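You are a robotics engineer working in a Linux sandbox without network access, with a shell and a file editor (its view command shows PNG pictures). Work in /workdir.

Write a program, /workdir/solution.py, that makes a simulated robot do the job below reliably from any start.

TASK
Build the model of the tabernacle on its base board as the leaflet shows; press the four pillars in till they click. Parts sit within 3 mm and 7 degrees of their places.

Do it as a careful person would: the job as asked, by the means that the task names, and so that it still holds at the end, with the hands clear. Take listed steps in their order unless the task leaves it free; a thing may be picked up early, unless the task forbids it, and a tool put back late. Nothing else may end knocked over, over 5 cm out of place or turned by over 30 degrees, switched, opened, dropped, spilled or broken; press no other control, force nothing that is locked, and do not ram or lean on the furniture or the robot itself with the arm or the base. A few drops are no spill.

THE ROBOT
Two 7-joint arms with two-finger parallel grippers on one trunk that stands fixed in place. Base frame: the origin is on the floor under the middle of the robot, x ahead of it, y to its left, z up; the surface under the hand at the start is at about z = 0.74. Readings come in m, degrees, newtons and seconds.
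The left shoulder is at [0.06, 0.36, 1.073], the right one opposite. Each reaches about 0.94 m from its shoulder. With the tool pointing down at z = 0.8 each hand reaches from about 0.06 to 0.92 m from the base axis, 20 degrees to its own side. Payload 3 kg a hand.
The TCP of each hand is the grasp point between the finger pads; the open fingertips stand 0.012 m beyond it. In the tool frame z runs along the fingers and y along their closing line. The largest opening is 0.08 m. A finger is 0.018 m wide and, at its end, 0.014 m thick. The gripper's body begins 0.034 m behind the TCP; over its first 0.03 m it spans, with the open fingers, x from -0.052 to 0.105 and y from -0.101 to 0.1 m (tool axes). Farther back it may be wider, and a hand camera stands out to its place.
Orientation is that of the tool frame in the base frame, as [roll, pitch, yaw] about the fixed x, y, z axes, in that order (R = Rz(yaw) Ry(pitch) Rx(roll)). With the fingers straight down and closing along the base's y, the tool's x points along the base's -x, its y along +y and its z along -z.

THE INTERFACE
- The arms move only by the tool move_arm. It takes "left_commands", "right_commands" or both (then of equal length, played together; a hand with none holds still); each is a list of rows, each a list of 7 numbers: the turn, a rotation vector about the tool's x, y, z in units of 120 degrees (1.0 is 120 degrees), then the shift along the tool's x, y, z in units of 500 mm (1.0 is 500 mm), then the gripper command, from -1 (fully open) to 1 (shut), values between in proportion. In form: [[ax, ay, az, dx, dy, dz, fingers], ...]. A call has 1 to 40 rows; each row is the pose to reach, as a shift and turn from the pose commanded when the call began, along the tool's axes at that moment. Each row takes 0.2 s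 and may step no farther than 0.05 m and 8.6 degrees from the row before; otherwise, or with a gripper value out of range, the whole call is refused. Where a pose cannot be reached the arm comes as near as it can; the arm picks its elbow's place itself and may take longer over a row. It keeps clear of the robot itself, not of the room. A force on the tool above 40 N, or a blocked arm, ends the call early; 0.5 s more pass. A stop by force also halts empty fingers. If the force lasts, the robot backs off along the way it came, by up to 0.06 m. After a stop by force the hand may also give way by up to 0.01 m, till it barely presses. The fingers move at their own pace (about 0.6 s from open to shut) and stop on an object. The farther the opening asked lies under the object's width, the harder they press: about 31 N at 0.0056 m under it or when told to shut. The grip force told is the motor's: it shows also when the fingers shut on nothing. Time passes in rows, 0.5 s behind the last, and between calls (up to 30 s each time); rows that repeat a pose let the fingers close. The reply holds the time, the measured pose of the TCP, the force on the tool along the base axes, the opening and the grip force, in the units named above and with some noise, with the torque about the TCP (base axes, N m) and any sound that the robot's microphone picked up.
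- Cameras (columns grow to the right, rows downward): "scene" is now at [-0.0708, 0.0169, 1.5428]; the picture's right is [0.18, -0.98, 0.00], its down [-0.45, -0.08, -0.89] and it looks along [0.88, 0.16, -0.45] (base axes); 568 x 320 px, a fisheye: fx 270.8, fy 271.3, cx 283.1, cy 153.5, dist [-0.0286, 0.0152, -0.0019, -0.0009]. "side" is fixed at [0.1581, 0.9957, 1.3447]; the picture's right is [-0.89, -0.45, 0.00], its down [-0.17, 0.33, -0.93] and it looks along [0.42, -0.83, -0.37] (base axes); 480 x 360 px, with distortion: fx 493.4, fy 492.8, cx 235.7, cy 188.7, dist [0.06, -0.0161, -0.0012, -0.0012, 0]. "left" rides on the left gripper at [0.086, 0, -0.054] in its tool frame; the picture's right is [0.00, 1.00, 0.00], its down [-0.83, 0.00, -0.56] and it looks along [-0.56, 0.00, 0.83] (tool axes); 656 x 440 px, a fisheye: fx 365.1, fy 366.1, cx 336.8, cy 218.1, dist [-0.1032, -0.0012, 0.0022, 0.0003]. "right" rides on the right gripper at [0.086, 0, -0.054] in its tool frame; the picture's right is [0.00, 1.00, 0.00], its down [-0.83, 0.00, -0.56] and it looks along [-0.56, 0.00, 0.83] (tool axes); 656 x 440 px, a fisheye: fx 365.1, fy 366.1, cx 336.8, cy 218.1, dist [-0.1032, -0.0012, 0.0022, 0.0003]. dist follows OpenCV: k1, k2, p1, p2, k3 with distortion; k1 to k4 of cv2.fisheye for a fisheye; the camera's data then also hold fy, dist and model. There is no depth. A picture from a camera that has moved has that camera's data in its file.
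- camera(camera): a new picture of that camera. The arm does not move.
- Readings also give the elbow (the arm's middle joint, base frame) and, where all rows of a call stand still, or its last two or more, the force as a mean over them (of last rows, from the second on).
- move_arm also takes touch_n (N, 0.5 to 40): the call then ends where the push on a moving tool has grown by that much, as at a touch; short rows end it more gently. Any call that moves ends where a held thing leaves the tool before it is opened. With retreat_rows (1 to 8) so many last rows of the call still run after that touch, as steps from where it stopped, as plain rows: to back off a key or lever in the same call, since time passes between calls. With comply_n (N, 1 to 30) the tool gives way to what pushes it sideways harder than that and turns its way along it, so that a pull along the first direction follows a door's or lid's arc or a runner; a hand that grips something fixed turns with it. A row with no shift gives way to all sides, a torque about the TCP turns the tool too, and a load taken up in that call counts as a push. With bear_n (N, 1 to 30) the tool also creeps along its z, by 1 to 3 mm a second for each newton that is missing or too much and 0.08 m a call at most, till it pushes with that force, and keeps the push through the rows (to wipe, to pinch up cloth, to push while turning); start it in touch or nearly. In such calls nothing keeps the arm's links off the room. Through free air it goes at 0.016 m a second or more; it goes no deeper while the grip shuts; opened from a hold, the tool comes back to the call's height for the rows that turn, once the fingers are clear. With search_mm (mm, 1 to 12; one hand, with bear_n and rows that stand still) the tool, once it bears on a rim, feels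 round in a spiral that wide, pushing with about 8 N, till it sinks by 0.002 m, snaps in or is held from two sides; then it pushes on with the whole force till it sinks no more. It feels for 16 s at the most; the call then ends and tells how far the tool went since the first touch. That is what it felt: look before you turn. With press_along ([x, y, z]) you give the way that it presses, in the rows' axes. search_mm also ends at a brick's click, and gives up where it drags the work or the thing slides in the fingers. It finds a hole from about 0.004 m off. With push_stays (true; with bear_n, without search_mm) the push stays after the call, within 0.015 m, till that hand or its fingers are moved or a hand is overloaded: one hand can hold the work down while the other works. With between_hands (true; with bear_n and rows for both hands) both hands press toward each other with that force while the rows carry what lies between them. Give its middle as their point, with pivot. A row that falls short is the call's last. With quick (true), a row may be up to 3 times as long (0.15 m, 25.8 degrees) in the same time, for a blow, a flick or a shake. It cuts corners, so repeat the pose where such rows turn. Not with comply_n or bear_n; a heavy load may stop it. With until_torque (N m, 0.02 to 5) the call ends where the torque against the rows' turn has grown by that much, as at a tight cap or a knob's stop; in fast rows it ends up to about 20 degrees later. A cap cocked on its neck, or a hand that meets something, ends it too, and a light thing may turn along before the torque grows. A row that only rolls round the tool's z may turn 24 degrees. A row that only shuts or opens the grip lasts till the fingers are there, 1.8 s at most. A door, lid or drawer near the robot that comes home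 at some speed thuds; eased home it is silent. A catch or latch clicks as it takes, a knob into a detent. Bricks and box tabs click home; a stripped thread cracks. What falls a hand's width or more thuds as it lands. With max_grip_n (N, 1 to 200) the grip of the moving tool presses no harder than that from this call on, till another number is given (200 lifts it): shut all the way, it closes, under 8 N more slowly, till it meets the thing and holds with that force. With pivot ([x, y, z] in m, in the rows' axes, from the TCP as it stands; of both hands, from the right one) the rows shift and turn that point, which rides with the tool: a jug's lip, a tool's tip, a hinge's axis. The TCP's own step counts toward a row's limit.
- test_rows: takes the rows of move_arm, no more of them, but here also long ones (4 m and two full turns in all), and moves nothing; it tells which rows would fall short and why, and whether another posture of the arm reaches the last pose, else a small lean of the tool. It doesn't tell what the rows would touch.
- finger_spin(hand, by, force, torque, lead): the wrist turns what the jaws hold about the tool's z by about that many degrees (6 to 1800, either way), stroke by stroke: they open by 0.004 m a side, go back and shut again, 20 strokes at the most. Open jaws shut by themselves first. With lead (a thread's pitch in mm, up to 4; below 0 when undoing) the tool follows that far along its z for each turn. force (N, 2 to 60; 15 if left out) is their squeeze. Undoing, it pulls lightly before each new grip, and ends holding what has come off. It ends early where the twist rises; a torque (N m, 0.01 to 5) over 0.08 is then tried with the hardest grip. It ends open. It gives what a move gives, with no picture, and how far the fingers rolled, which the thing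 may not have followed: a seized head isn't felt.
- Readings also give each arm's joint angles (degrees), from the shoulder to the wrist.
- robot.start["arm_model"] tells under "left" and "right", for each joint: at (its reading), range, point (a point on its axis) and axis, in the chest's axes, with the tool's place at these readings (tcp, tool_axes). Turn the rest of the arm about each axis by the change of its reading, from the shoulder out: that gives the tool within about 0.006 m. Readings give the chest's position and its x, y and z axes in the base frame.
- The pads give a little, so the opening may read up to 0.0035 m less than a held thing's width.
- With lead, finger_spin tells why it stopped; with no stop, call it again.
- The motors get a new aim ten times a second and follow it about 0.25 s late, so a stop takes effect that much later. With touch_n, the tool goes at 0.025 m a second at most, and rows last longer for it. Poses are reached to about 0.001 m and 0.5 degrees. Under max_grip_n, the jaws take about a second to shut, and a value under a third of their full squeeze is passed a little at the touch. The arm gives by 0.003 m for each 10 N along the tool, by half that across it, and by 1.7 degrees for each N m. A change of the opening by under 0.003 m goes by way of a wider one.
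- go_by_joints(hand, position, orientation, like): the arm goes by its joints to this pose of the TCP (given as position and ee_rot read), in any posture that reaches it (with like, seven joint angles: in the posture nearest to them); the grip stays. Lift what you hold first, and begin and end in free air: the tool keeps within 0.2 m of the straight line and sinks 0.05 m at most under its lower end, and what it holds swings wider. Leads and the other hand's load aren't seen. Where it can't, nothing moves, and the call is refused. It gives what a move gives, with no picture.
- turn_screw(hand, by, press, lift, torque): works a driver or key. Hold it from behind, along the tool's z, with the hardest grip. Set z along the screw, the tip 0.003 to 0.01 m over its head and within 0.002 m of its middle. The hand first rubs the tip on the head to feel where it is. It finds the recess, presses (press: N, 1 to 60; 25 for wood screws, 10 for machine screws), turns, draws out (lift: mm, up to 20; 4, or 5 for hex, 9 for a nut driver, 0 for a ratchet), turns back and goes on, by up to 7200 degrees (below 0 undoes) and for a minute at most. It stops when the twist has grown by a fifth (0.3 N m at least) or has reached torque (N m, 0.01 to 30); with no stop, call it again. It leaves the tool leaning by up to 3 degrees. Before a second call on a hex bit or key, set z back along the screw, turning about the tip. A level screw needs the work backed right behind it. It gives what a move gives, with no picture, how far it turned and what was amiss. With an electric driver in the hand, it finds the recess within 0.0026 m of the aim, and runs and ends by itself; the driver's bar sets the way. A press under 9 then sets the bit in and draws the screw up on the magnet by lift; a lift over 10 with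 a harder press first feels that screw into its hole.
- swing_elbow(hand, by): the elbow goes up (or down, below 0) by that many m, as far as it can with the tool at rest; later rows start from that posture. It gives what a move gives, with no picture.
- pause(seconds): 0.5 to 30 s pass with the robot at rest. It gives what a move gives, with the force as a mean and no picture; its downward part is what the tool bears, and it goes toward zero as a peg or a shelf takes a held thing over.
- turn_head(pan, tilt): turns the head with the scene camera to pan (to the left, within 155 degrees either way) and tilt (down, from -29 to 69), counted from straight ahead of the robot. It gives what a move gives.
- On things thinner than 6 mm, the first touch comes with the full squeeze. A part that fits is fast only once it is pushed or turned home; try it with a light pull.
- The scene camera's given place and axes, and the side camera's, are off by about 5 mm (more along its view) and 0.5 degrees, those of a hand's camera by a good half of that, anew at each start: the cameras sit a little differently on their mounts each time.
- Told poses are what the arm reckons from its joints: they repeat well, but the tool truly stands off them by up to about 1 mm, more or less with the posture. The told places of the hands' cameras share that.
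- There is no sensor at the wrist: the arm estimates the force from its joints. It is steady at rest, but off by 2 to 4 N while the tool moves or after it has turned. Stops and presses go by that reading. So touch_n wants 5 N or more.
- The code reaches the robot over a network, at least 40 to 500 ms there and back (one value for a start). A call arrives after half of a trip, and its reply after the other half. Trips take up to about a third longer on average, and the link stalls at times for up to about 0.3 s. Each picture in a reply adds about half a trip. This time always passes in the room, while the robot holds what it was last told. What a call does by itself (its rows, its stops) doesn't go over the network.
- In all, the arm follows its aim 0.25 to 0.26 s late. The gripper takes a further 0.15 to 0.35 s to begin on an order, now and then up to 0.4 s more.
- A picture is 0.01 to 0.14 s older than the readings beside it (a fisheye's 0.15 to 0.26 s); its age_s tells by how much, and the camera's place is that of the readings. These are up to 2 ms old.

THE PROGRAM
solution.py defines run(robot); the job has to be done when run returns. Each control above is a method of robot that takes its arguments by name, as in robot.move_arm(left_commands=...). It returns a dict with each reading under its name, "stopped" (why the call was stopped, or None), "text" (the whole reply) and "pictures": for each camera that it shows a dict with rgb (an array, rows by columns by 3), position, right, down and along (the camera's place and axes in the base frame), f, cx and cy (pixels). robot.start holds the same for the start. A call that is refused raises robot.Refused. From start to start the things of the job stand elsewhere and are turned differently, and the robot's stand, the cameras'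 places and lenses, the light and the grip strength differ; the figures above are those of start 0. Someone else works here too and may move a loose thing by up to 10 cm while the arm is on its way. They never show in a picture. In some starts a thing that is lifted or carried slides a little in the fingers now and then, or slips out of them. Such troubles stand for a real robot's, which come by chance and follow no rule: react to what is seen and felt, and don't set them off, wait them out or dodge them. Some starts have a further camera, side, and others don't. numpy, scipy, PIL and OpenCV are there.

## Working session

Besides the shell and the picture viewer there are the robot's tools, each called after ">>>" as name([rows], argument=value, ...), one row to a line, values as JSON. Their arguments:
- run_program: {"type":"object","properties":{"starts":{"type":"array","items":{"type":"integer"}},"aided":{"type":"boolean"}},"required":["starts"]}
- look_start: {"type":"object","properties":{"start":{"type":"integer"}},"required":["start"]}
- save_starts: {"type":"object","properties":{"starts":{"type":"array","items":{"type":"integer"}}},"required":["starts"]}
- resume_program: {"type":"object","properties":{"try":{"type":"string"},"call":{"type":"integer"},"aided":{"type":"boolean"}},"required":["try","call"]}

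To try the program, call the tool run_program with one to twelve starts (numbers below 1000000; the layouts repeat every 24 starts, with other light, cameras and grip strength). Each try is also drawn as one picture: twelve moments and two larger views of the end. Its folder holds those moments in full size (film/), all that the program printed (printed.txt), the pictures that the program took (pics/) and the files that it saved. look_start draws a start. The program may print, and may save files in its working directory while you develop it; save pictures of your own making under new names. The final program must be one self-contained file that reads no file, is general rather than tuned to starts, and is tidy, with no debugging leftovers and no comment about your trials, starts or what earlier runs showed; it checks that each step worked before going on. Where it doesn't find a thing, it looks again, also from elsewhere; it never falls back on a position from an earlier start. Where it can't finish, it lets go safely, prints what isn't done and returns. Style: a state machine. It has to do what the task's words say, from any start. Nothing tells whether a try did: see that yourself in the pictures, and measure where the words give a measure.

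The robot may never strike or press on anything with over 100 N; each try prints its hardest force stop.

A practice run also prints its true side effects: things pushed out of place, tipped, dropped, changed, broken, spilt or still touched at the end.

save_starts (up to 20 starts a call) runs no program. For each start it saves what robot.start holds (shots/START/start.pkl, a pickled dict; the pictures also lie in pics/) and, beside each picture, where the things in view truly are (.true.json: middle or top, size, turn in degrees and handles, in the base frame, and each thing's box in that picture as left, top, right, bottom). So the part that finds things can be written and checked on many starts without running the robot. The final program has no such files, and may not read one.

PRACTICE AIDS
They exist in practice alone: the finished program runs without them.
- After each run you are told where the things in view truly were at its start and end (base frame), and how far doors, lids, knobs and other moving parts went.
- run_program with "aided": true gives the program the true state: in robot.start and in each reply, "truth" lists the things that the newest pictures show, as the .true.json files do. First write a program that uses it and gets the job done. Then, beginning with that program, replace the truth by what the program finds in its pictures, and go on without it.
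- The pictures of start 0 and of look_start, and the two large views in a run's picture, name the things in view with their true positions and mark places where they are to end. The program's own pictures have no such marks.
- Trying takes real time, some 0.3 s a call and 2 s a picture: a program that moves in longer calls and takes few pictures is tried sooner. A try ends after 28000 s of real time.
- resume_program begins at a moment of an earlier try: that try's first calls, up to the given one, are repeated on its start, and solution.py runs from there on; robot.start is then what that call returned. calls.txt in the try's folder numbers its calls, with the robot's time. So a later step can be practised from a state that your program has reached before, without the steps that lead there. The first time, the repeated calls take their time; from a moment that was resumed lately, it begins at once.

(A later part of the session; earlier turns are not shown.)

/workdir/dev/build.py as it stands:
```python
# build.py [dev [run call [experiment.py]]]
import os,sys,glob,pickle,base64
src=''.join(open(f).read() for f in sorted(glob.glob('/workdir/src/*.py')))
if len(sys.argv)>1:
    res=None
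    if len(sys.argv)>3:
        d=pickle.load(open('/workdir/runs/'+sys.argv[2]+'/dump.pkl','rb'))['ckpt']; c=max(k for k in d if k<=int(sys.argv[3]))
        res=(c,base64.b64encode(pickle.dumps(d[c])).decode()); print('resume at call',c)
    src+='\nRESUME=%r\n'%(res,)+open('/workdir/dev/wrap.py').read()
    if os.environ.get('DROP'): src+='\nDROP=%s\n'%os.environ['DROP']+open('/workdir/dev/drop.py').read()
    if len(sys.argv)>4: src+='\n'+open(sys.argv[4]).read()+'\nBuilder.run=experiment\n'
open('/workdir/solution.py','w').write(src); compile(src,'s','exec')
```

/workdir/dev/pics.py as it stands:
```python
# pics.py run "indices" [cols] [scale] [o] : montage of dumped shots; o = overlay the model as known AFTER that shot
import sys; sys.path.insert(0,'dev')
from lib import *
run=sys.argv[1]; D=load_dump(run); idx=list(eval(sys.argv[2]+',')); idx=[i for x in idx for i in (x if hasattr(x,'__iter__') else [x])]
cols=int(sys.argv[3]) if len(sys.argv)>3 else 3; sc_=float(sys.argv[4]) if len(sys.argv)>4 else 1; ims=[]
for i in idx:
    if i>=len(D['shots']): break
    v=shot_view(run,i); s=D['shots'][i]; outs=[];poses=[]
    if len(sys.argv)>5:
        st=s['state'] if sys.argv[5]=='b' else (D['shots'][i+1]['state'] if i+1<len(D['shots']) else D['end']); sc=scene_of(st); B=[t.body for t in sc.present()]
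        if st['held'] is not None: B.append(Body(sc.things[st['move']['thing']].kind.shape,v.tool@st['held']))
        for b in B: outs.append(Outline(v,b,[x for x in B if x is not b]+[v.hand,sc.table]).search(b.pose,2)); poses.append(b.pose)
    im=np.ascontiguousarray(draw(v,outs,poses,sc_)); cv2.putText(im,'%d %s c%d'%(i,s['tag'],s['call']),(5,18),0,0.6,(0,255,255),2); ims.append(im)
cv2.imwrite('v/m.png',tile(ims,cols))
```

View /workdir/runs/039_start58/film.png

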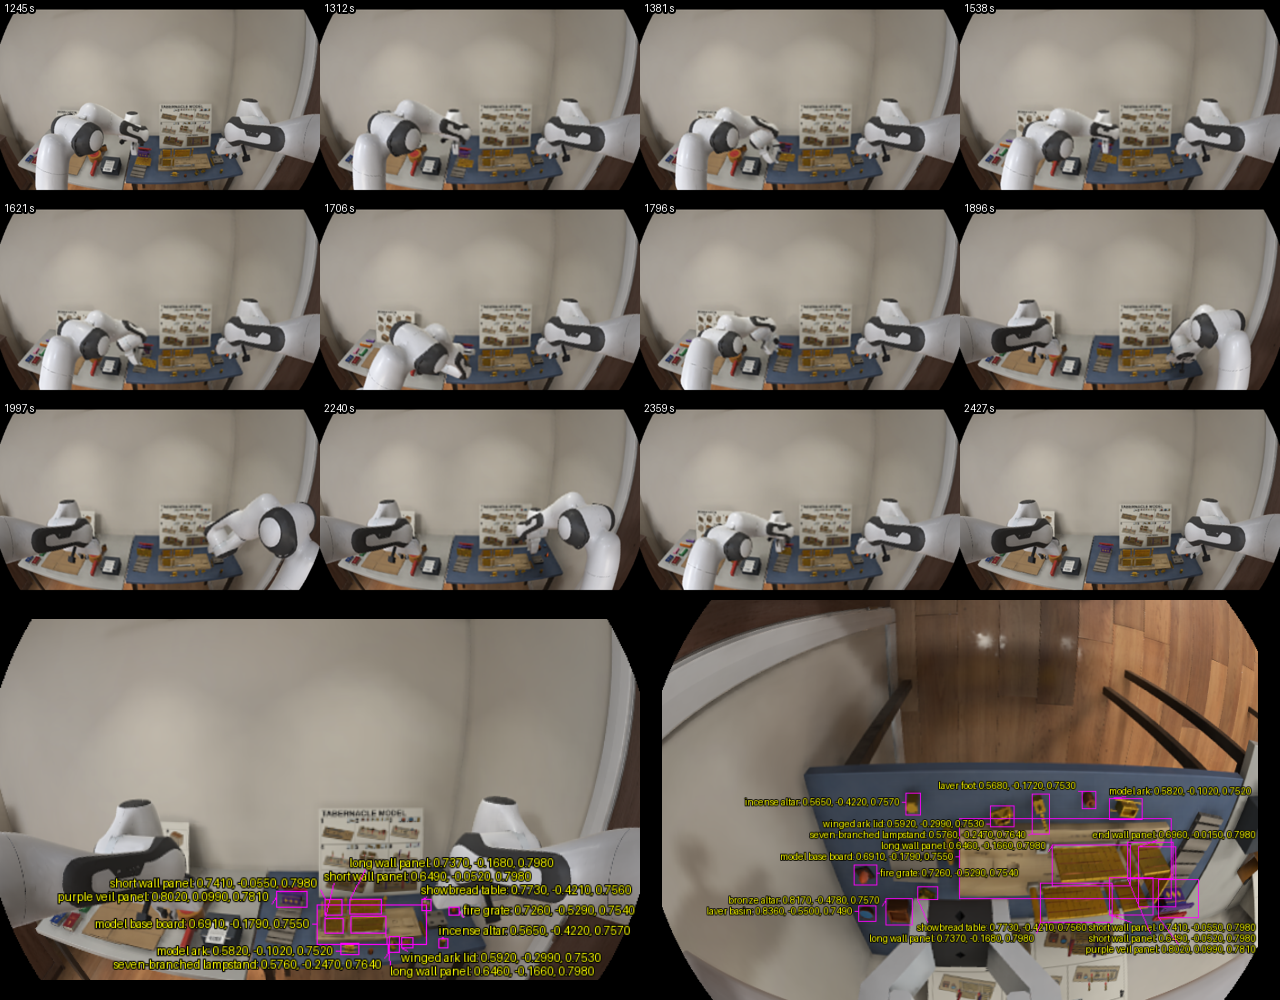

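```bash
cd /workdir; sed -n 336,425p runs/039_start58/log.txt | cut -c1-220; sed -n 560,572p runs/039_start58/log.txt | cut -c1-220; sed -n '995,1000p;1111,1117p' runs/039_start58/calls.txt | cut -c1-300
```

```text
CHOOSE call 957 t 1806
  => right pillar ASIDE cost 25.0 slant 15 open 0/0 at [ 722.9 -384.8  745.6] to [ 697.9 -385.6  745.6] (23s)
DRAG call 957 t 1806
   call 965 move_arm stopped: stopped in row 5 (right hand): the force on the tool changed by as much as was asked; the 
   call 966 move_arm stopped: stopped in row 3 (right hand): the force on the tool changed by as much as was asked; the 
SEARCH call 968 t 1852
   pic 50 call 971
   pic 51 call 975
   pic 52 call 978
   pic 53 call 981
   pic 54 call 984
   fit pillar hand r3 q0.58 [ 0.3 -0.6 -2. ] [ 1.1  2.4 -1.3] n227
   fit pillar hand r2 q0.58 [ 0.3 -0.6 -2. ] [ 1.1  2.4 -1.3] n227
   fit pillar hand r5 q0.58 [ 0.3 -0.6 -2. ] [ 1.3  2.4 -1.3] n229
   fit pillar hand r3 q0.58 [ 0.4 -0.6 -2. ] [ 1.2  2.4 -1.3] n227
   fit pillar hand r2 q0.58 [ 0.4 -0.6 -2. ] [ 1.1  2.4 -1.3] n227
   fit pillar hand r5 q0.58 [ 0.4 -0.6 -2. ] [ 1.2  2.4 -1.3] n229
   fit pillar hand r3 q0.59 [ 0.3 -0.6 -1.9] [ 0.6  1.2 -1.3] n229
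   fit pillar hand r2 q0.59 [ 0.3 -0.6 -1.9] [-1.   1.1 -1.2] n230
   fit pillar hand r5 q0.59 [ 0.3 -0.6 -1.9] [-3.3  1.1 -1.2] n229
   fit pillar hand r3 q0.59 [ 0.4 -0.6 -1.9] [ 0.7  1.2 -1.3] n229
   fit pillar hand r2 q0.59 [ 0.4 -0.6 -1.9] [ 1.6  1.3 -1.3] n230
   fit pillar hand r5 q0.59 [ 0.4 -0.6 -1.9] [-2.5  1.1 -1.2] n230
   fit pillar hand r3 q0.46 [ 0.2 -0.8 -2. ] [ 2.2  4.  -1. ] n221
   fit pillar hand r2 q0.46 [ 0.2 -0.8 -1.9] [ 2.2  4.  -0.9] n222
   fit pillar hand r5 q0.45 [ 0.2 -0.9 -2.4] [ 2.2  4.4 -1.9] n221
   fit pillar hand r3 q0.46 [ 0.3 -0.8 -1.9] [ 2.2  4.  -0.9] n221
   fit pillar hand r2 q0.45 [ 0.4 -0.7 -1.8] [ 2.3  3.6 -0.6] n222
   fit pillar hand r5 q0.47 [ 0.3 -0.9 -2.3] [ 2.4  4.5 -1.8] n222
   fit pillar hand r3 q0.45 [ 0.3 -0.7 -1.7] [ 1.9  4.6 -0.5] n222
   fit pillar hand r2 q0.46 [ 0.1 -0.8 -2. ] [ 2.1  5.2 -1.1] n221
   fit pillar hand r5 q0.46 [ 0.1 -0.8 -2.3] [ 2.4  5.6 -1.8] n222
   fit pillar hand r3 q0.47 [ 0.2 -0.9 -3. ] [-0.   5.8 -1.2] n221
   fit pillar hand r2 q0.48 [ 0.2 -0.8 -3. ] [ 0.3  5.6 -1.1] n225
   fit pillar hand r5 q0.46 [ 0.3 -0.8 -2.4] [2.4 5.5 0.1] n220
RECOGNISED pillar (array([ 666.7, -387.6,  747.5]), 'lean 88', None) 6s []
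CHOOSE call 984 t 1884
  => right pillar ASIDE cost 8.7 slant 27 open 16/24 at [ 712.4 -387.   745.6] to [ 666.1 -452.9  741.8] (0s)
APPROACH call 984 t 1884
   pic 55 call 988
   fit pillar hand r5 q0.75 [-0.7 -0.6 -1.1] [-0.1 -0.7 -0. ] n65
SETBACK the pillar does not stand as it was seen
CHOOSE call 988 t 1900
  => right pillar ASIDE cost 8.8 slant 28 open 16/24 at [ 711.8 -387.7  745. ] to [ 666.1 -452.9  741.8] (0s)
APPROACH call 988 t 1900
   pic 56 call 990
   fit pillar hand r5 q0.74 [ 0.4  0.  -0.2] [-0.2 -0.  -0. ] n65
GRASP call 991 t 1904
   pic 57 call 995
   fit pillar hand r2 q0.74 [ 1.1  0.3 -0.1] [-0.1 -0.5  0. ] n48
   call 999 move_arm stopped: stopped in row 1 (right hand): the force on the tool passed its limit at 40 N (the reading
   shut 0.0 for 16.0
SETBACK a move ended early: the grip on the pillar is not as it should be
RECOVER call 999 t 1915
SEARCH call 1001 t 1918
   pic 58 call 1004
   pic 59 call 1008
   pic 60 call 1011
   pic 61 call 1014
   pic 62 call 1017
   fit pillar hand r3 q0.68 [ 0.5 -0.3 -0.1] [ 1.1  0.7 -0. ] n233
   fit pillar hand r3 q0.69 [ 0.4 -0.5 -2.1] [ 1.1  1.8 -0. ] n234
   fit pillar hand r3 q0.69 [ 0.3 -0.5 -2.1] [-1.3  0.4 -0.9] n234
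   fit pillar hand r3 q0.68 [ 0.5 -0.3 -2.1] [-1.2  0.5 -0.9] n234
   fit pillar hand r3 q0.59 [ 0.1 -0.5 -2. ] [3.2 1.3 0. ] n230
   fit pillar hand r2 q0.59 [ 0.1 -0.5 -2.1] [2.9 1.3 0. ] n229
   fit pillar hand r5 q0.58 [ 0.1 -0.5 -2. ] [3.  1.2 0.1] n232
   fit pillar hand r3 q0.59 [ 0.9 -0.6 -2. ] [3.2 1.4 0. ] n229
   fit pillar hand r2 q0.59 [ 1.  -0.7 -2. ] [3.4 1.2 0.1] n232
   fit pillar hand r5 q0.59 [ 0.9 -0.6 -2. ] [3.2 1.2 0. ] n230
   fit pillar hand r3 q0.59 [-0.1 -0.6 -2. ] [-3.1  3.  -0.9] n228
   fit pillar hand r2 q0.58 [-0.1 -0.6 -1.9] [-3.3  2.8 -0.9] n229
   fit pillar hand r5 q0.58 [-0.1 -0.6 -2. ] [ 3.1  2.1 -0.9] n228
   fit pillar hand r3 q0.59 [ 0.1 -0.4 -2. ] [ 2.5  2.3 -1. ] n227
   fit pillar hand r2 q0.59 [ 0.1 -0.4 -2. ] [ 2.8  2.2 -0.9] n227
   fit pillar hand r5 q0.59 [ 0.1 -0.4 -2. ] [ 2.7  2.2 -0.9] n227
   fit pillar hand r3 q0.68 [ 1.5 -0.3 -2.1] [ 3.5 17.7  1.8] n238
   fit pillar hand r3 q0.68 [ 2.3 -0.5 -2.1] [ 3.5 17.7  1.7] n238
   fit pillar hand r3 q0.58 [ 2.  -0.6 -4. ] [ 3.8 16.5  2.1] n229
   fit pillar hand r2 q0.54 [ 2.  -0.7 -3.8] [ 4.6 15.3  1.9] n233
   fit pillar hand r5 q0.59 [ 1.9 -0.6 -4. ] [ 4.3 17.2  2.1] n230
   fit pillar hand r3 q0.56 [ 2.2 -0.5 -4. ] [ 4.2 16.2  2. ] n231
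   fit pillar hand r2 q0.53 [ 2.2 -0.5 -3.7] [ 5.  15.1  1.9] n233
   fit pillar hand r5 q0.59 [ 2.1 -0.5 -4. ] [ 4.1 17.2  2.1] n231
RECOGNISED pillar (array([ 667.7, -382.3,  746.9]), 'lean 89', None) 7s []
CHOOSE call 1017 t 1949
  => right pillar ASIDE cost 22.8 slant 0 open 0/0 at [ 713.1 -387.9  745.7] to [ 663.5 -381.8  745.7] (22s)
DRAG call 1017 t 1949
   call 1021 move_arm stopped: stopped in row 5 (right hand): the force on the tool changed by as much as was asked; the 
   call 1022 move_arm stopped: stopped in row 3 (right hand): the force on the tool changed by as much as was asked; the 
   fit pillar hand r3 q0.71 [ 1.2 -0.7 -1.7] [ 1.3 20.  -2.1] n248
RECOGNISED pillar (array([ 650.3, -374.6,  747.3]), 'lean 88', None) 6s []
CHOOSE call 1111 t 2242
  => right pillar ASIDE cost 21.4 slant 0 open 0/0 at [ 696.  -373.6  745.6] to [ 671.  -374.2  745.6] (18s)
DRAG call 1111 t 2242
   call 1114 move_arm stopped: stopped in row 5 (right hand): the force on the tool changed by as much as was asked; the 
   call 1115 move_arm stopped: stopped in row 3 (right hand): the force on the tool changed by as much as was asked; the 
   call 1116 move_arm stopped: stopped in row 6 (right hand): the force on the tool passed its limit at 40 N (the reading
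SEARCH call 1117 t 2278
   pic 83 call 1120
   pic 84 call 1123
   pic 85 call 1126
   pic 86 call 1129
995 1909.3 s camera
996 1910.8 s move_arm
997 1912.1 s move_arm
998 1913.3 s move_arm
999 1914.8 s move_arm
1000 1916.7 s move_arm
1111 2242.1 s camera
1112 2269.4 s go_by_joints
1113 2270.9 s move_arm
1114 2272.8 s move_arm
1115 2274.2 s move_arm
1116 2276.2 s move_arm
1117 2278.3 s move_arm
```

```bash
cd /workdir; export OMP_NUM_THREADS=1 OPENBLAS_NUM_THREADS=1; python3 dev/pics.py 039_start58 "56,57,59,60,84,85" 3 0.8 o; cat src/f_arm.py
```

```text
# ---------------------------------------------------------------- the arms

class Kinematics:
    """Where an arm's links are at given joint angles (in radians), and the angles that reach a pose."""

    SEEDS = np.radians([[swing, 35, twist - 0.8 * swing, 110, 0, 40, roll]
                        for swing in (-10, 15, 40, 60) for twist in (0, 20) for roll in (-160, -90, 0, 80)])
    RADII = np.array([65, 65, 70, 70, 70, 60, 60]) * MM

    def __init__(self, start, side):
        model, chest = start['arm_model'][side], np.array(start['chest position'])
        self.at, self.limits = np.radians(model['at']), np.radians(model['range']) + (0.06, -0.06)
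        self.points, self.axes = np.array(model['point']) + chest, unit(np.array(model['axis']))
        self.crosses = [np.cross(np.eye(3), axis) for axis in self.axes]
        self.tool = shift(*model['tcp'] + chest)
        self.tool[:3, :3] = Rotation.from_matrix(np.transpose(model['tool_axes'])).as_matrix()
        self.inward = 1 if side == 'right' else -1

    def forward(self, joints):
        """For rows of joint angles: the tool's poses, and the joints' points and axes."""
        poses, points, axes = np.tile(np.eye(4), (len(joints), 1, 1)), [], []
        for point, axis, cross, angle in zip(self.points, self.axes, self.crosses, (joints - self.at).T[..., None, None]):
            points.append(poses[:, :3, :3] @ point + poses[:, :3, 3])
            axes.append(poses[:, :3, :3] @ axis)
            poses[:, :3, :3] = poses[:, :3, :3] @ (np.eye(3) + np.sin(angle) * cross + (1 - np.cos(angle)) * (cross @ cross))
            poses[:, :3, 3] = points[-1] - poses[:, :3, :3] @ point
        return poses @ self.tool, np.stack(points, 1), np.stack(axes, 1)

    def solve(self, target, joints, any_roll=False):
        """Those solutions for the pose that are found from these rows of joint angles.

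        With any_roll, the last joint stops at its limit where the pose asks for more.
        """
        limits = np.r_[self.limits[:6], [(-np.inf, np.inf)]] if any_roll else self.limits
        for _ in range(30):
            poses, points, axes = self.forward(joints)
            twist = Rotation.from_matrix(target[:3, :3] @ poses[:, :3, :3].transpose(0, 2, 1)).as_rotvec()
            errors = np.c_[target[:3, 3] - poses[:, :3, 3], 0.3 * twist]
            reached = np.linalg.norm(errors, axis=1) < 0.3 * MM
            if reached.all():
                break
            slopes = np.concatenate([np.cross(axes, poses[:, None, :3, 3] - points), 0.3 * axes], 2)
            steps = (slopes @ np.linalg.solve(slopes.transpose(0, 2, 1) @ slopes + 2e-4 * np.eye(6), errors[..., None]))[..., 0]
            joints = np.clip(joints + steps / np.maximum(1, np.abs(steps).max(1, keepdims=True) / 0.4), *limits.T)
        return np.clip(joints[reached], *self.limits.T)

    def clearance(self, joints, obstacles):
        """For rows of joint angles, how far the links from the elbow to the wrist stay from the obstacles."""
        _, points, axes = self.forward(joints)
        elbow, wrist = points[:, 3], points[:, 4]
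        balls = [elbow + 0.055 * axes[:, 3], elbow - 0.055 * axes[:, 3]] + [elbow + k * (wrist - elbow) for k in (0.25, 0.5, 0.75)]
        balls += [wrist, wrist + 0.15 * (elbow - wrist) + 0.075 * self.inward * axes[:, 5]]
        return (obstacles.distance(np.stack(balls, 1)) - self.RADII).min(1)

    def posture(self, target, obstacles, near=None):
        """A plain posture for the pose that keeps off the obstacles and the joints' limits, or None."""
        joints = self.solve(target, self.SEEDS if near is None else np.r_[self.SEEDS, near[None]])
        if not len(joints):
            return None
        room = self.clearance(joints, obstacles)
        slack = np.minimum(joints - self.limits[:, 0], self.limits[:, 1] - joints).min(1)
        cost = 0.3 * np.abs(joints[:, 4]) + 0.2 * np.abs(joints[:, 2]) + 15 * (0.08 - room).clip(0) + 3 * (0.15 - slack).clip(0)
        cost += 0 if near is None else 0.1 * np.abs(joints - near).sum(1)
        best = np.argmin(cost + 100 * (room < 0.012))
        return joints[best] if room[best] >= 0.012 else None

    def stretch(self, tools):
        """About how far the wrist is from the shoulder at these tool poses; 0.719 m is the most there is."""
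        along = tools[..., :3, 2]
        sight = tools[..., :3, 3] - 0.207 * along - self.points[0]
        ahead = np.sum(sight * along, -1)
        return np.hypot(ahead, np.sqrt(np.sum(sight ** 2, -1) - ahead ** 2) - 0.088)

    def roll(self, tools):
        """About how far the last joint is from the middle of its range at these tool poses, in degrees."""
        along = tools[..., :3, 2]
        across = np.cross(UP, tools[..., :3, 3] - 0.207 * along - self.points[0])
        angle = np.arctan2(np.sum(across * tools[..., :3, 0], -1), np.sum(across * tools[..., :3, 1], -1))
        return (np.degrees(self.inward * angle - self.limits[6].mean()) + 180) % 360 - 180


class Dropped(Exception):
    """What the hand held has left it."""


class Blocked(Exception):
    """A move could not be made as planned."""


class Arm:
    """One arm with its hand and camera.

    While it holds a thing, width is that thing's width between the pads. Snaps and pops are added to the list of sounds.
    """

    def __init__(self, robot, side, sounds):
        self.robot, self.side, self.kinematics = robot, side, Kinematics(robot.start, side)
        self.mount, self.balances = np.eye(4), []
        self.opening, self.width, self.sounds = WIDEST, None, sounds
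        self.rest = shift(0.40, -0.35 * self.kinematics.inward, 1.07) @ DOWN
        self.read(robot.start)

    def read(self, reply):
        self.pose = shift(*reply[f'{self.side}_position'])
        self.pose[:3, :3] = Rotation.from_euler('xyz', reply[f'{self.side}_ee_rot'], degrees=True).as_matrix()
        self.joints = np.radians(reply[f'{self.side}_joint angles'])
        self.gap, self.force = reply[f'{self.side}_finger_gap'], np.array(reply[f'{self.side}_ft_force'])
        self.stopped = reply.get('stopped')
        heard = ' '.join(line for line in reply.get('text', '').splitlines() if line.startswith('heard'))
        self.sounds += re.findall('snap|pop', heard.replace('click', 'snap'))
        if self.width and ('left the tool' in (self.stopped or '') or self.gap < 0.3 * self.width):
            self.width = None
            raise Dropped

    def send(self, sixes, **options):
        rows = [[*map(float, six[3:] / 120), *map(float, six[:3] / 0.5), 1 - 2 * self.opening / WIDEST] for six in sixes]
        self.read(self.robot.move_arm(**{f'{self.side}_commands': rows}, **options))

    def step(self, target, speed=0.1, **options):
        """One straight move toward the pose at a speed in m/s, eased unless it feels its way; says whether it ran to its end."""
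        six = six_of(inverse(self.pose) @ target)
        count = int(min(38, max(np.linalg.norm(six[:3]) / (0.2 * speed), np.linalg.norm(six[3:]) / 5))) + 1
        parts = np.minimum(1, np.arange(1, count + 2) / count)
        self.send(np.outer(parts if options else parts ** 2 * (3 - 2 * parts), six), **options)
        return not self.stopped

    def move(self, target, speed=0.1, point=None):
        """Goes straight to the pose. The arm stands in steps of 1 mm; it tries for the best one for a point of the tool."""
        for within in (2, 2, 2) if point is None else (0.35, 0.5, 0.6, 0.7, 0.8):
            if not self.step(target, speed):
                raise Blocked(self.stopped)
            miss = (self.pose - target)[:3] @ np.r_[np.zeros(3) if point is None else point, 1] / MM
            if max(np.hypot(*miss[:2]), abs(miss[2]) - 0.5, apart(self.pose, target)[1] - 0.5) < within:
                return
        if np.linalg.norm(miss) > 3:
            raise Blocked('the pose is out of reach')

    def feel(self, target, force=7.0, speed=0.012):
        """Goes straight toward the pose till it is there or something is firmly in the way; tells how far short it is."""
        for _ in range(8):
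            before = self.pose
            if not self.step(target, speed, touch_n=force) and 'blocked' in self.stopped:
                raise Blocked(self.stopped)
            if not self.stopped or apart(before, self.pose)[0] < 0.5 * MM:
                break
        return apart(self.pose, target)[0]

    def swing(self, target, joints, splits=2):
        """Turns the joints evenly to a posture; where the robot refuses, it goes there in halves."""
        angles = Rotation.from_matrix(target[:3, :3]).as_euler('xyz', degrees=True)
        try:
            self.read(self.robot.go_by_joints(hand=self.side, position=target[:3, 3].tolist(), orientation=angles.tolist(),
                                              like=np.degrees(joints).tolist()))
        except self.robot.Refused as refusal:
            if not splits:
                raise Blocked(str(refusal))
            half = (self.joints + joints) / 2
            self.swing(self.kinematics.forward(half[None])[0][0], half, splits - 1)
            self.swing(target, joints, splits - 1)
        if self.stopped:
            raise Blocked(self.stopped)

    def open(self, gap):
        before, self.opening, self.width = self.opening, min(gap, WIDEST), None
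        if self.opening != before:
            self.send([np.zeros(6)] * 3)

    def shut(self, least, most):
        """Closes on a thing, and says whether one of a width in this range is held."""
        self.opening = 0.0
        self.send([np.zeros(6)] * 4)
        self.width = self.gap if max(least - 3 * MM, 1.5 * MM) < self.gap < most + 2 * MM else None
        return self.width is not None

    def look(self):
        self.read(self.robot.pause(seconds=0.5))
        picture = self.robot.camera(camera=self.side)['pictures'][self.side]
        gains = balance_of(View(self.side, picture, self.pose, self.gap, self.mount, 1)) if len(self.balances) < 5 else None
        self.balances += [] if gains is None else [gains]
        return View(self.side, picture, self.pose, self.gap, self.mount, np.median(self.balances or [np.ones(3)], 0))
```

View /workdir/v/m.png

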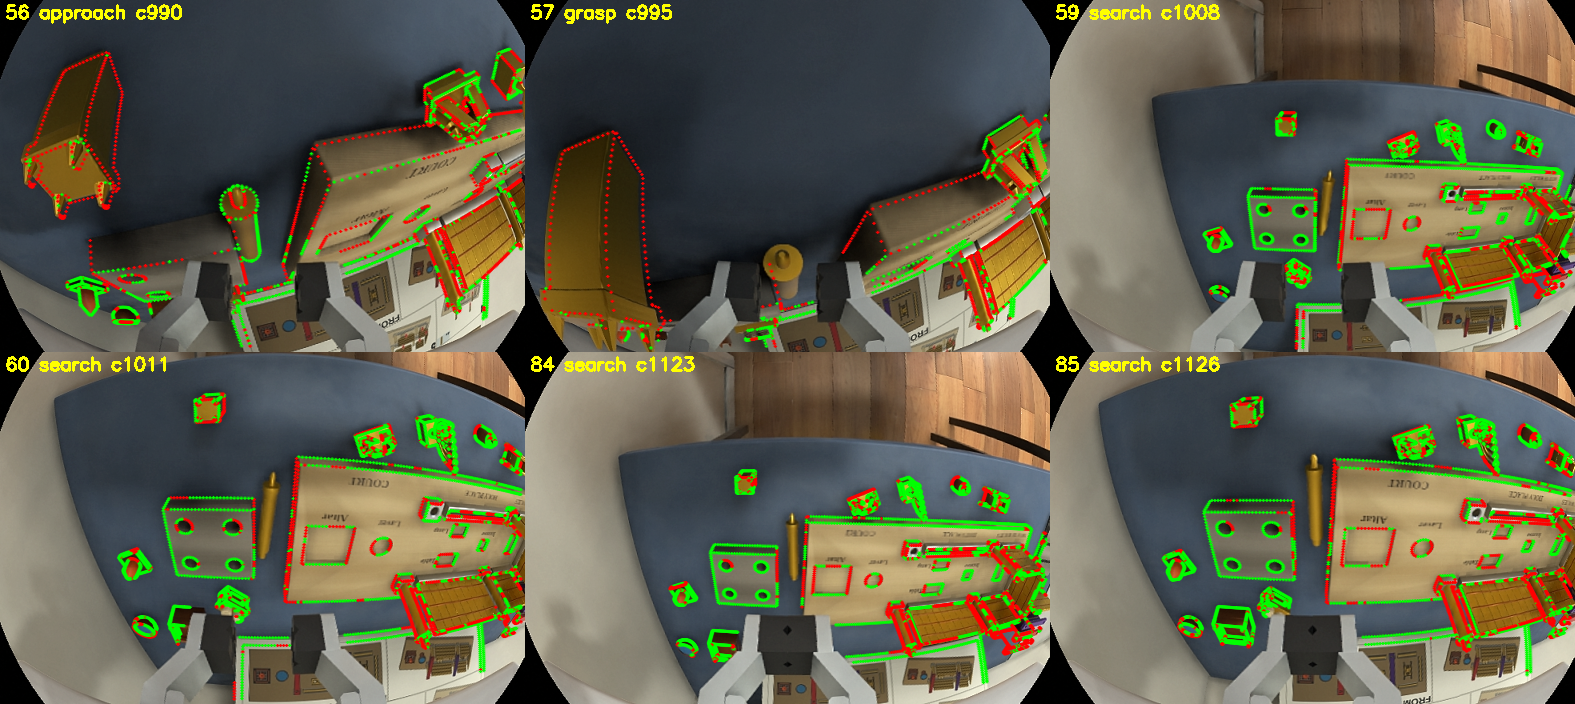

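```bash
cd /workdir; cat src/b_kit.py
```

```text
# ---------------------------------------------------------------- the kit

SIGNS = (-1, 1)
CORNERS = tuple(itertools.product(SIGNS, SIGNS))
BOARD_TOP, RECESS_FLOOR, SLOT_TOP, BAR = 19, 15, 30, 64
SOCKETS = [(u, 46 * v) for u in (-82, 58) for v in SIGNS]
SLOTS = [(-126, 46 * v, 55.7, 12.6) for v in SIGNS] + [(-12, 46 * v, 107.7, 12.6) for v in SIGNS] + [(-164, 0, 12.6, 75.4)]
RACK_PITCH, RACK_FLOOR = 35, 5


class Kind:
    """A sort of thing.

    It has a look (solids), boxes that enclose it (x, y, long, wide, z0, z1), grips (the point between the pads, the
    direction of the closing line, the width there), rough grips (the same, with the closing line's slope for the
    width) and the number of ways it can be turned about z and be the same.
    """

    def __init__(self, name, solids, boxes, grips=(), rough=(), turns=2, spacing=1.2, least=1):
        self.name, self.shape, self.grips, self.turns = name, Shape(solids, spacing * MM, least), grips, turns
        self.boxes, self.rough = Boxes.of(boxes), rough
        self.round = turns > 4
        self.height = self.shape.high[2]

    def alike(self, pose):
        """The poses in which it is the same as in this one."""
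        return [pose @ turn('z', yaw) for yaw in np.arange(0, 360, 360 / self.turns)]

    def yaws(self, step):
        """Turns about z that differ in how they look."""
        return np.arange(0, 360 / self.turns, step)


@functools.lru_cache(maxsize=None)
def rests_of(kind):
    """The poses in which a kind can firmly stand or lie on the floor z = 0, but for a turn about z."""
    shape, rests = kind.shape, []
    corners = shape.corners - np.average(shape.centres, 0, [ConvexHull(solid.corners).volume for solid in shape.solids])
    for normal in sorted(ConvexHull(corners).equations[:, :3], key=lambda normal: normal[2]):
        azimuth = 0 if kind.round else np.degrees(np.arctan2(normal[1], normal[0]))
        pose = turn('y', np.degrees(np.arccos(np.clip(-normal[2], -1, 1)))) @ turn('z', -azimuth)
        level, *rocked = (-apply(turn(axis, angle) @ pose, corners)[:, 2].min()
                          for axis, angle in (('x', 0), ('x', -14), ('x', 14), ('y', -14), ('y', 14)))
        if min(rocked) > level - 0.1 * MM and all(same[2, :3] @ rest[2, :3] < 0.98 for rest in rests for same in kind.alike(pose)):
            rests.append(shift(z=-apply(pose, shape.corners)[:, 2].min()) @ pose)
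    return rests


def squarely(z, along_x, along_y):
    return [((0, 0, z), 0, along_x), ((0, 0, z), 90, along_y)]


def anywhere(z, width, step=15):
    return [((0, 0, z), direction, width) for direction in range(0, 180, step)]


def askew(z, slopes=(-20, -10, 0, 10, 20), step=10):
    return [((0, 0, z), direction, slope) for direction in range(0, 180, step) for slope in slopes]


def horns(offset, z0, z1, paint):
    return [s for a, b in CORNERS for s in lathe(a * offset, b * offset, [(1.7, z0), (0.5, z1)], paint, 10)]


def make_board():
    solids = block(0, 0, 364, 150, 3, BOARD_TOP, 'wood') + spot(97.4, 0, 10.2, BOARD_TOP, 'recess')
    for recess in ((-126, 0, 19.5, 31.5), (-52, 0, 15.3, 15.3), (4.2, 20, 30.2, 17.5), (4, -20, 23.3, 15.3),
                   (149.8, 0, 42.4, 42.4)):
        solids += patch(*recess, BOARD_TOP, 'recess')
    for u, v, long, wide in SLOTS:
        inner = np.array([long - 7, wide - 7])
        solids += block(u, v, long, wide, BOARD_TOP, SLOT_TOP - 1.5, 'hidden') + patch(u, v, *inner, SLOT_TOP - 1.5, 'hole')
        solids += fence(u, v, (long, wide), inner, inner + 3, SLOT_TOP - 1.5, SLOT_TOP, 'silver')
    for u, v in SOCKETS:
        solids += block(u, v, 17.8, 17.8, BOARD_TOP, SLOT_TOP - 0.5, 'recess') + patch(u, v, 17.8, 17.8, SLOT_TOP - 0.5, 'silver')
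    boxes = [(0, 0, 364, 150, 0, BOARD_TOP)] + [(*slot, 0, SLOT_TOP) for slot in SLOTS]
    boxes += [(u, v, 18, 18, 0, SLOT_TOP) for u, v in SOCKETS]
    grips = [((u, 46 * v, 28), 90, 12.6) for u in (-31, -12, 30) for v in SIGNS]
    return Kind('base board', solids, boxes, grips, turns=1, spacing=3)


def make_rack():
    """The rack is too wide to hold; its grip puts the open fingers before its front end, to push it."""
    gaps = [(k * RACK_PITCH, 5.7 if k < 2 else 3.9) for k in range(-3, 4)]
    stops = [-121] + [x + side * gap / 2 for x, gap in gaps for side in SIGNS] + [121]
    solids = block(0, 0, 242, 90, 0, RACK_FLOOR, 'grey')
    for a, b in zip(stops[::2], stops[1::2]):
        solids += block((a + b) / 2, 0, b - a, 90, RACK_FLOOR, 13, 'grey')
    for x, gap in gaps:
        solids += block(x, 0, gap, 89.9, RACK_FLOOR, 12.9, 'hole')
    return Kind('panel rack', solids, [(0, 0, 242, 90, 0, 13)], [((-134, 0, 11), 90, 36)], turns=1, spacing=4)


def make_holder():
    solids = block(0, 0, 76, 76, 0, 19.5, 'grey')
    for a, b in CORNERS:
        solids += spot(21 * a, 21 * b, 7.6, 19.5, 'hole')
    return Kind('pillar holder', solids, [(0, 0, 76, 76, 0, 19.5)], turns=4, spacing=3)


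def make_leaflet():
    """The leaflet leans back from its foot. Its grips put the fingers beside an edge, to push it."""
    lean = turn('y', 23.5)
    sheet = block(0.75, 0, 1.5, 422, 1, 350, 'paper') + block(0, 0, 0.2, 402, 12, 340, 'unknown')
    solids = [solid.at(lean) for solid in sheet] + block(96, 0, 188, 422, 0, 2, 'paper')
    grips = [((0.435 * z - 3, 241 * side, z), 90, 0) for side in SIGNS for z in (90, 150)]
    kind = Kind('leaflet', solids, [(110, 0, 110, 424, 0, 115), (96, 0, 188, 424, 0, 2)], grips, turns=1, spacing=4)
    kind.boxes += Boxes.of([(30, 0, 60, 424, 0, 355)]).at(lean)
    return kind


def make_altar():
    solids = block(0, 0, 40, 40, 0, 21.8, 'bronze') + fence(0, 0, (40, 40), (29.6, 29.6), (29.6, 29.6), 21.8, 29, 'bronze')
    boxes = [(0, 0, 40, 40, 0, 29)] + [(17.8 * a, 17.8 * b, 3.6, 3.6, 29, 34) for a, b in CORNERS]
    return Kind('bronze altar', solids + horns(17.8, 29, 33.5, 'bronze'), boxes, squarely(17, 40, 40), askew(22), turns=4)


def make_foot():
    solids = lathe(0, 0, [(9, 0), (9, 12.9), (6.6, 17), (7, 19.2), (2.9, 19.2), (2.9, 24.3), (1.9, 25.5)], 'bronze')
    return Kind('laver foot', solids, [(0, 0, 17, 17, 0, 19), (0, 0, 6, 6, 19, 26)], anywhere(12, 18), askew(13), turns=24)


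def make_lampstand():
    solids = block(0, 0, 22, 14, 0, 14, 'gold') + lathe(0, 0, [(3.5, 14), (1.6, 19), (1.6, 44.7)], 'gold', 12)
    for k in range(-3, 4):
        solids += lathe(6 * k, 0, [(2.1, 44.7), (2.1, 48.5)], 'gold', 12)
    for k in (1, 2, 3):
        arc = [(6 * k * np.cos(a), 0, 39 - 6 * k * np.sin(a)) for a in np.linspace(0, np.pi, 2 * k + 3)]
        path = [(6 * k, 0, 44.7)] + arc + [(-6 * k, 0, 44.7)]
        for a, b in zip(path, path[1:]):
            solids += rod(a, b, 1.4, 'gold')
    boxes = [(0, 0, 22, 14, 0, 14), (0, 0, 7, 7, 14, 20), (0, 0, 40, 4.2, 20, 49)]
    return Kind('lampstand', solids, boxes, [((0, 0, 36), 90, 4)], askew(40, [0]) + askew(11, [0], 90))


def make_showbread():
    solids = block(0, 0, 28, 16, 0, 5.7, 'gold') + block(0, 0, 30, 18, 15.4, 22.2, 'gold')
    for a, b in CORNERS:
        solids += block(11.5 * a, 5.5 * b, 3.8, 3.8, 5.7, 15.4, 'gold')
    for a in SIGNS:
        solids += lathe(7 * a, 0, [(5.4, 22.2), (5.4, 30.3)], 'bread')
    boxes = [(0, 0, 30, 18, 0, 22.2), (0, 0, 25, 11, 22, 31)]
    return Kind('showbread table', solids, boxes, squarely(15, 30, 18) + [((0, 0, 22), 90, 18)], askew(21, [0]))


def make_incense():
    solids = block(0, 0, 14, 14, 0, 26.6, 'gold') + block(0, 0, 16, 16, 26.6, 30.1, 'gold') + horns(6, 30.1, 34.5, 'gold')
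    return Kind('incense altar', solids, [(0, 0, 16, 16, 0, 35)], squarely(22, 16, 16), askew(26, [0]), turns=4)


def make_ark():
    solids = block(0, 0, 18, 30, 0, 11.6, 'gold') + fence(0, 0, (18, 30), (13, 24.2), (13, 24.2), 11.6, 25, 'gold')
    for a in SIGNS:
        solids += rod((10.2 * a, -27, 8.1), (10.2 * a, 27, 8.1), 1.3, 'gold')
    boxes = [(0, 0, 18, 30, 0, 25)] + [(10.2 * a, 0, 2.6, 54, 6.8, 9.4) for a in SIGNS]
    return Kind('ark', solids, boxes, squarely(17, 18, 30) + [((0, 0, 20), 0, 18)], askew(21))


def make_grate():
    solids = block(0, 0, 28, 28, 0, 5.1, 'coal') + lathe(0, 0, [(8.1, 5.1), (8.1, 19.1), (0.6, 27.7)], 'flame')
    return Kind('fire grate', solids, [(0, 0, 28, 28, 0, 5.1), (0, 0, 15, 15, 5, 28)], anywhere(15, 16.2), askew(16), turns=4)


def make_basin():
    solids = lathe(0, 0, [(7.8, 0), (13.1, 4.2), (16.1, 8.7), (16.1, 16)], 'bronze', 32)
    solids += hoop(14.6, 16.1, 16, 17.6, 'bronze') + spot(0, 0, 14.6, 16, 'water')
    return Kind('laver basin', solids, [(0, 0, 32, 20, 0, 17.6), (0, 0, 20, 32, 0, 17.6)], anywhere(10, 32.2), askew(14), turns=24)


def make_lid():
    solids = block(0, 0, 10.7, 22.4, 0, 6.7, 'gold') + block(0, 0, 18, 30, 6.7, 9.7, 'gold')
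    for b in SIGNS:
        solids += lathe(0, 10.3 * b, [(3.7, 9.7), (2.5, 19.4), (1.8, 21), (1, 24)], 'gold', 12)
    for a, b in CORNERS:
        tip = [(x, y, 25.2 + (4.5 - b * y) / 4) for x, y, _ in rectangle(4.6 * a, 4.5 * b, 2.2, 6.9, 0)]
        solids.append(Solid(rectangle(4.6 * a, 9.4 * b, 2.2, 6.9, 9.7), tip, 'gold'))
    grips = [((0, 0, z), 0, 11.4) for z in (17, 19.5)]
    return Kind('ark lid', solids, [(0, 0, 18, 30, 0, 9.7), (0, 0, 11.4, 28, 9.7, 26)], grips, askew(10.5, [0]))


def make_pillar():
    profile = [(2.6, 0), (3.9, 1.9), (3.9, 9.8), (6, 9.8), (6, 73), (7.4, 78), (7.4, 79.5), (2.6, 79.5), (2.6, 88), (0.9, 91.5)]
    boxes = [(0, 0, 12, 12, 0, 73), (0, 0, 14, 14, 73, 80), (0, 0, 5, 5, 80, 92)]
    rough = [grip for z in (22, 43, 78) for grip in askew(z, [0], 15)]
    return Kind('pillar', lathe(0, 0, profile, 'gold'), boxes, anywhere(64, 14), rough, turns=24, spacing=1.5)


def make_wall(name, length):
    solids = block(0, 0, length - 8, 5, 0, 10, 'gold') + block(0, 0, length, 4.6, 10, 75.6, 'gold')
    grips, corner = [((0, 0, z), 90, 4.5) for z in (56, 62)], length / 2 - 10
    rough = [((0, 0, z), 0, 0) for z in (25, 40, 54, 66) if length < 80] + [((k * corner, 0, 37.8), 90, 90) for k in (-0.9, -0.5, 0, 0.5, 0.9)]
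    rough += [((side * corner, 0, z), 90, 0) for side in SIGNS for z in (45, 62)]
    return Kind(name, solids, [(0, 0, length, 4.5, 0, 76)], grips, rough, spacing=2, least=10)


def make_curtain(name, paint):
    solids = block(0, 0, 70, 2.9, 0, 64, paint) + block(0, 0, 112, 14, 64, 70.5, paint)
    for a in SIGNS:
        solids += spot(46 * a, 0, 3.2, 70.5, 'hole')
    boxes = [(0, 0, 70, 2.9, 0, 64), (0, 0, 112, 14, 64, 70.5)]
    rough = [((0, 0, z), 0, 0) for z in (30, 43)] + [((x, 0, 35.2), 90, 90) for x in (-22, 0, 22)]
    return Kind(name, solids, boxes, [((0, 0, 63), 90, 14)], rough, spacing=2, least=6)


BOARD, RACK, HOLDER, LEAFLET = make_board(), make_rack(), make_holder(), make_leaflet()
ALTAR, FOOT, LAMPSTAND, SHOWBREAD = make_altar(), make_foot(), make_lampstand(), make_showbread()
INCENSE, ARK, GRATE, BASIN, LID, PILLAR = make_incense(), make_ark(), make_grate(), make_basin(), make_lid(), make_pillar()
SHORT_WALL, LONG_WALL, END_WALL = make_wall('short wall', 56), make_wall('long wall', 108), make_wall('end wall', 76)
SCREEN, VEIL = make_curtain('red screen', 'red'), make_curtain('purple veil', 'purple')
FURNITURE = (ALTAR, FOOT, LAMPSTAND, SHOWBREAD, INCENSE, ARK, GRATE, BASIN, LID)
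WALLS, CURTAINS = (SHORT_WALL, LONG_WALL, END_WALL), (SCREEN, VEIL)
PUSHED = (RACK, LEAFLET)
RACK_LOAD = (SHORT_WALL, LONG_WALL, END_WALL, SHORT_WALL, LONG_WALL, VEIL, SCREEN)


def spot_on(x, y, z, yaw=0):
    return upright(x * MM, y * MM, z * MM, yaw)


RACK_SPOTS = [spot_on(k * RACK_PITCH, 0, RACK_FLOOR, 90) for k in range(-3, 4)]
ON_END = [spot_on(-37.8 * side, 0, 54) @ turn('y', 90 * side) for side in SIGNS]
HOLDER_SPOTS = [spot_on(21 * a, 21 * b, 2) for a, b in CORNERS]


class Seat:
    """A place for a part: the leaflet's step, what goes there, on which kind of host, where on it and how deep it goes in."""

    def __init__(self, step, kind, host, spot, depth):
        self.step, self.kind, self.host, self.spot, self.depth = step, kind, host, spot, depth * MM


def leaflet_seats():
    """The seats in the leaflet's order; within a step the far and the low parts come first."""
    recesses = ((ALTAR, 149.8, 0), (FOOT, 97.4, 0), (SHOWBREAD, 4.2, 20), (INCENSE, -52, 0), (ARK, -126, 0), (LAMPSTAND, 4, -20))
    seats = [Seat(2, kind, BOARD, spot_on(u, v, RECESS_FLOOR), 4) for kind, u, v in recesses]
    seats += [Seat(3, GRATE, ALTAR, spot_on(0, 0, 21.8), 7.2), Seat(3, BASIN, FOOT, spot_on(0, 0, 19.2), 6.3),
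              Seat(3, LID, ARK, spot_on(0, 0, 18.3), 6.7)]
    seats += [Seat(4, PILLAR, BOARD, spot_on(u, v, 18.3), 11) for u, v in sorted(SOCKETS, key=lambda place: -place[1])]
    seats += [Seat(5, kind, BOARD, spot_on(u, v, 20, yaw), 10) for kind, u, v, yaw in (
        (SHORT_WALL, -126, 46, 0), (LONG_WALL, -12, 46, 0), (END_WALL, -164, 0, 90), (SHORT_WALL, -126, -46, 0),
        (LONG_WALL, -12, -46, 0))]
    return seats + [Seat(6, kind, BOARD, spot_on(u, 0, 33.8, 90), 12) for kind, u in ((SCREEN, 58), (VEIL, -82))]


def loaded(kind, loads):
    """The shape of a kind with things at its spots."""
    solids = [solid.at(spot) for load, spot in loads for solid in load.shape.solids]
    return Shape(kind.shape.solids + solids, 1.0)


# ---------------------------------------------------------------- the hand

PAD_POINT, FINGERTIP, WIDEST = 7 * MM, 12 * MM, 80 * MM
CAMERA_AT, CAMERA_SLANT = np.array([86, 0, -54]) * MM, 34
DOWN = turn('y', 180)
HAND = Boxes.of([(0, 0, 48, 202, -50, -34), (0, 0, 64, 206, -150, -50), (-39, 0, 26, 36, -82, -42), (92, 0, 42, 44, -90, -44),
                 (60, 0, 60, 44, -110, -80), (0, 0, 92, 92, -290, -150)])
PAD_EDGES = np.array([point for side in SIGNS for k in np.linspace(-5, 5, 12)
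                      for point in ((9, side * 49.35, 2 + k), (k, side * 49.4, -4.75))]) * MM
PAD_ALONG, PAD_OUTWARD = np.tile([(0, 0, 1), (1, 0, 0)], (24, 1)), np.sign(PAD_EDGES) * (0, 1, 0)


def finger_boxes(gap):
    return Boxes.of([(0, side * (gap / MM + inner + outer) / 2, wide, outer - inner, z0, z1) for side in SIGNS
                     for wide, inner, outer, z0, z1 in ((18, 0, 14.1, -8, 12), (19, 3, 20, -15, -8), (21, 6, 26.5, -34, -15))])


@functools.lru_cache(maxsize=None)
def hand_shape(gap):
    """What the hand hides from its camera at an opening in mm."""
    solids = block(0, 0, 41, 208, -100, -34, 'hidden')
    for side in SIGNS:
        rings = [rectangle(0, side * (gap / 2 + (inner + outer) / 2), wide, outer - inner, z) for z, wide, inner, outer in (
            (12.5, 18.5, -0.3, 15), (-8, 18.5, -0.3, 17), (-8.5, 18.5, 4, 17), (-22, 22, 8, 27.5), (-34, 22, 8, 27.5))]
        solids += [Solid(a, b, 'hidden') for a, b in zip(rings, rings[1:])]
    return Shape(solids, 1.0)
```

```bash
cd /workdir; sed -n 262,312p src/g_planner.py; cat dev/t51.py; cat dev/t52.py
```

```text
    def next_move(self, seat):
        cost, move = self.difficulty(seat)
        if cost > self.EASY + self.EXTRA:
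            for thing, pose, first in self.rearrangements(self.scene.waiting(seat.kind)):
                if first.cost < cost:
                    with self.scene.supposing(thing, pose):
                        after = self.difficulty(seat)[0] + first.cost
                    cost, move = (after, first) if after < cost else (cost, move)
        return move

    def difficulty(self, seat):
        """What it costs to fill the seat as things stand, and the first move for it; without one, how far from possible it is."""
        host = self.scene.one(seat.host)
        goals = [Goal(spot, host, seat.depth, seat) for spot in seat.kind.alike(seat.spot)]
        parts = self.scene.waiting(seat.kind)
        move = cheapest(self.plan(thing, goals) for thing in parts)
        if not move or move.cost > self.EASY:
            move = cheapest([move] + [self.detour(thing, goals) for thing in parts if thing.kind in FURNITURE or thing.fallen])
        if move:
            return move.cost, move
        taken = cheapest(self.plan(thing, [Goal(thing.pose)], True) for thing in parts)
        with self.scene.supposing(parts[0], goals[0].pose):
            put = self.plan(parts[0], goals[:1])
        return self.HOPELESS + sum(end.cost if end else self.HOPELESS for end in (taken, put)), None

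    def free_spots(self, thing, lane=None):
        """A few roomy places on the table's front where the thing can stand for a while."""
        scene = self.scene
        others = sum((other.boxes for other in scene.present([thing])), lane or Boxes.of([]))
        grid = np.mgrid[scene.low[0] + 0.04:scene.low[0] + 0.3:0.015, scene.low[1] + 0.12:scene.high[1] - 0.04:0.015].reshape(2, -1).T
        low, high = (others.distance(np.c_[grid, np.full(len(grid), scene.top + z)]) for z in (0.008, 0.08))
        score = 3 * low.clip(0, 0.06) + high.clip(0, 0.12) - 0.25 * np.linalg.norm(grid - (scene.low[0] + 0.06, 0), axis=1)
        score[low < min(thing.kind.shape.radius, 0.035) + 0.008] = -np.inf
        spots = []
        while len(spots) < 3 and np.isfinite(score.max()):
            spots.append(grid[score.argmax()])
            score[np.linalg.norm(grid - spots[-1], axis=1) < 0.07] = -np.inf
        return spots

    def resting_places(self, thing, lane=None):
        """For each place where the thing can stand for a while, in its stand if it has one, the goals that turn it there."""
        if thing.kind not in FURNITURE:
            return self.stand_places(thing)
        yaws = yaw_of(self.scene.one(BOARD).pose) + np.arange(0, 360, max(45, 180 / thing.kind.turns))
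        return [[Goal(upright(*spot, self.scene.top, yaw)) for yaw in yaws] for spot in self.free_spots(thing, lane)]

    def stand_places(self, thing):
        scene, kind = self.scene, thing.kind
        if kind in FURNITURE:
            return []
        stand, depth = (scene.one(HOLDER), 17.5 * MM) if kind is PILLAR else (scene.one(RACK), 8 * MM)
# replan from a logged state: t51.py "[(run,call),..]"
import sys; sys.path.insert(0,'dev')
from dry import *
for r,c in eval(sys.argv[1]):
    ck=pickle.load(open('runs/'+r+'/dump.pkl','rb'))['ckpt']; k=min(k for k in ck if k>=c); sc=scene_of(ck[k]); b=builder_of(sc,0)
    for th in sc.things:
        if th.place: th.place.seat=[s for s in b.seats if s.kind is th.kind and np.allclose(s.spot,th.place.seat.spot)][0]
        if th.pose is not None and th.kind not in LOADS: th.pose=shift(z=max(0, sc.top - apply(th.pose, th.kind.shape.corners)[:, 2].min())) @ th.pose
    b.sounds+=['snap']*sum(x.seat is not None for x in sc.all(PILLAR)); b.preparations={}
    if r[:3] in ('035','037'): b.seats=[s for s in b.seats if s.step>3]
    if r[:3]=='037' and c>310: b.seats=[s for s in b.seats if s.step>4 or any(t.seat is s for t in sc.things)]
    if r[:3]=='037' and c>310: sc.things[:]=[t for t in sc.things if t.kind not in FURNITURE]
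    for t in sc.fallen():
        if t.kind in WALLS and lean_of(t.pose)>120: t.pose=t.pose@shift(z=0.0756)@turn('y',180)
    t0=time.time(); print(r,k,[t.kind.name for t in sc.present() if t.kind not in LOADS and t.fallen],play(b,5),'%.0fs'%(time.time()-t0),flush=True)
import sys; sys.path.insert(0,'dev')
from dry import *
for n,P in pickle.load(open('dev/corner%s.pkl'%sys.argv[1],'rb')):
    if P[0,3]<0.8: continue
    sc,_=load_scene(n); t=sc.one(ALTAR); t.pose=P; b=builder_of(sc,n); b.seats=b.seats[:1]; b.planner.push_home=lambda:None; t0=time.time(); L=sc.one(LEAFLET); L.pose=shift(y=0.1)@L.pose; sc.things[:]=[x for x in sc.things if x is t or x.kind not in FURNITURE]
    print(n,'at %.0f, wall %.0f'%(P[0,3]*1e3,(P[1,3]-sc.low[1])*1e3),play(b,7),'%.0fs'%(time.time()-t0),flush=True)
```

```bash
cd /workdir; python3 dev/build.py dev; cp -r src /tmp/src_040; cp solution.py dev/sol_040.py
```

```text
(no output)
```

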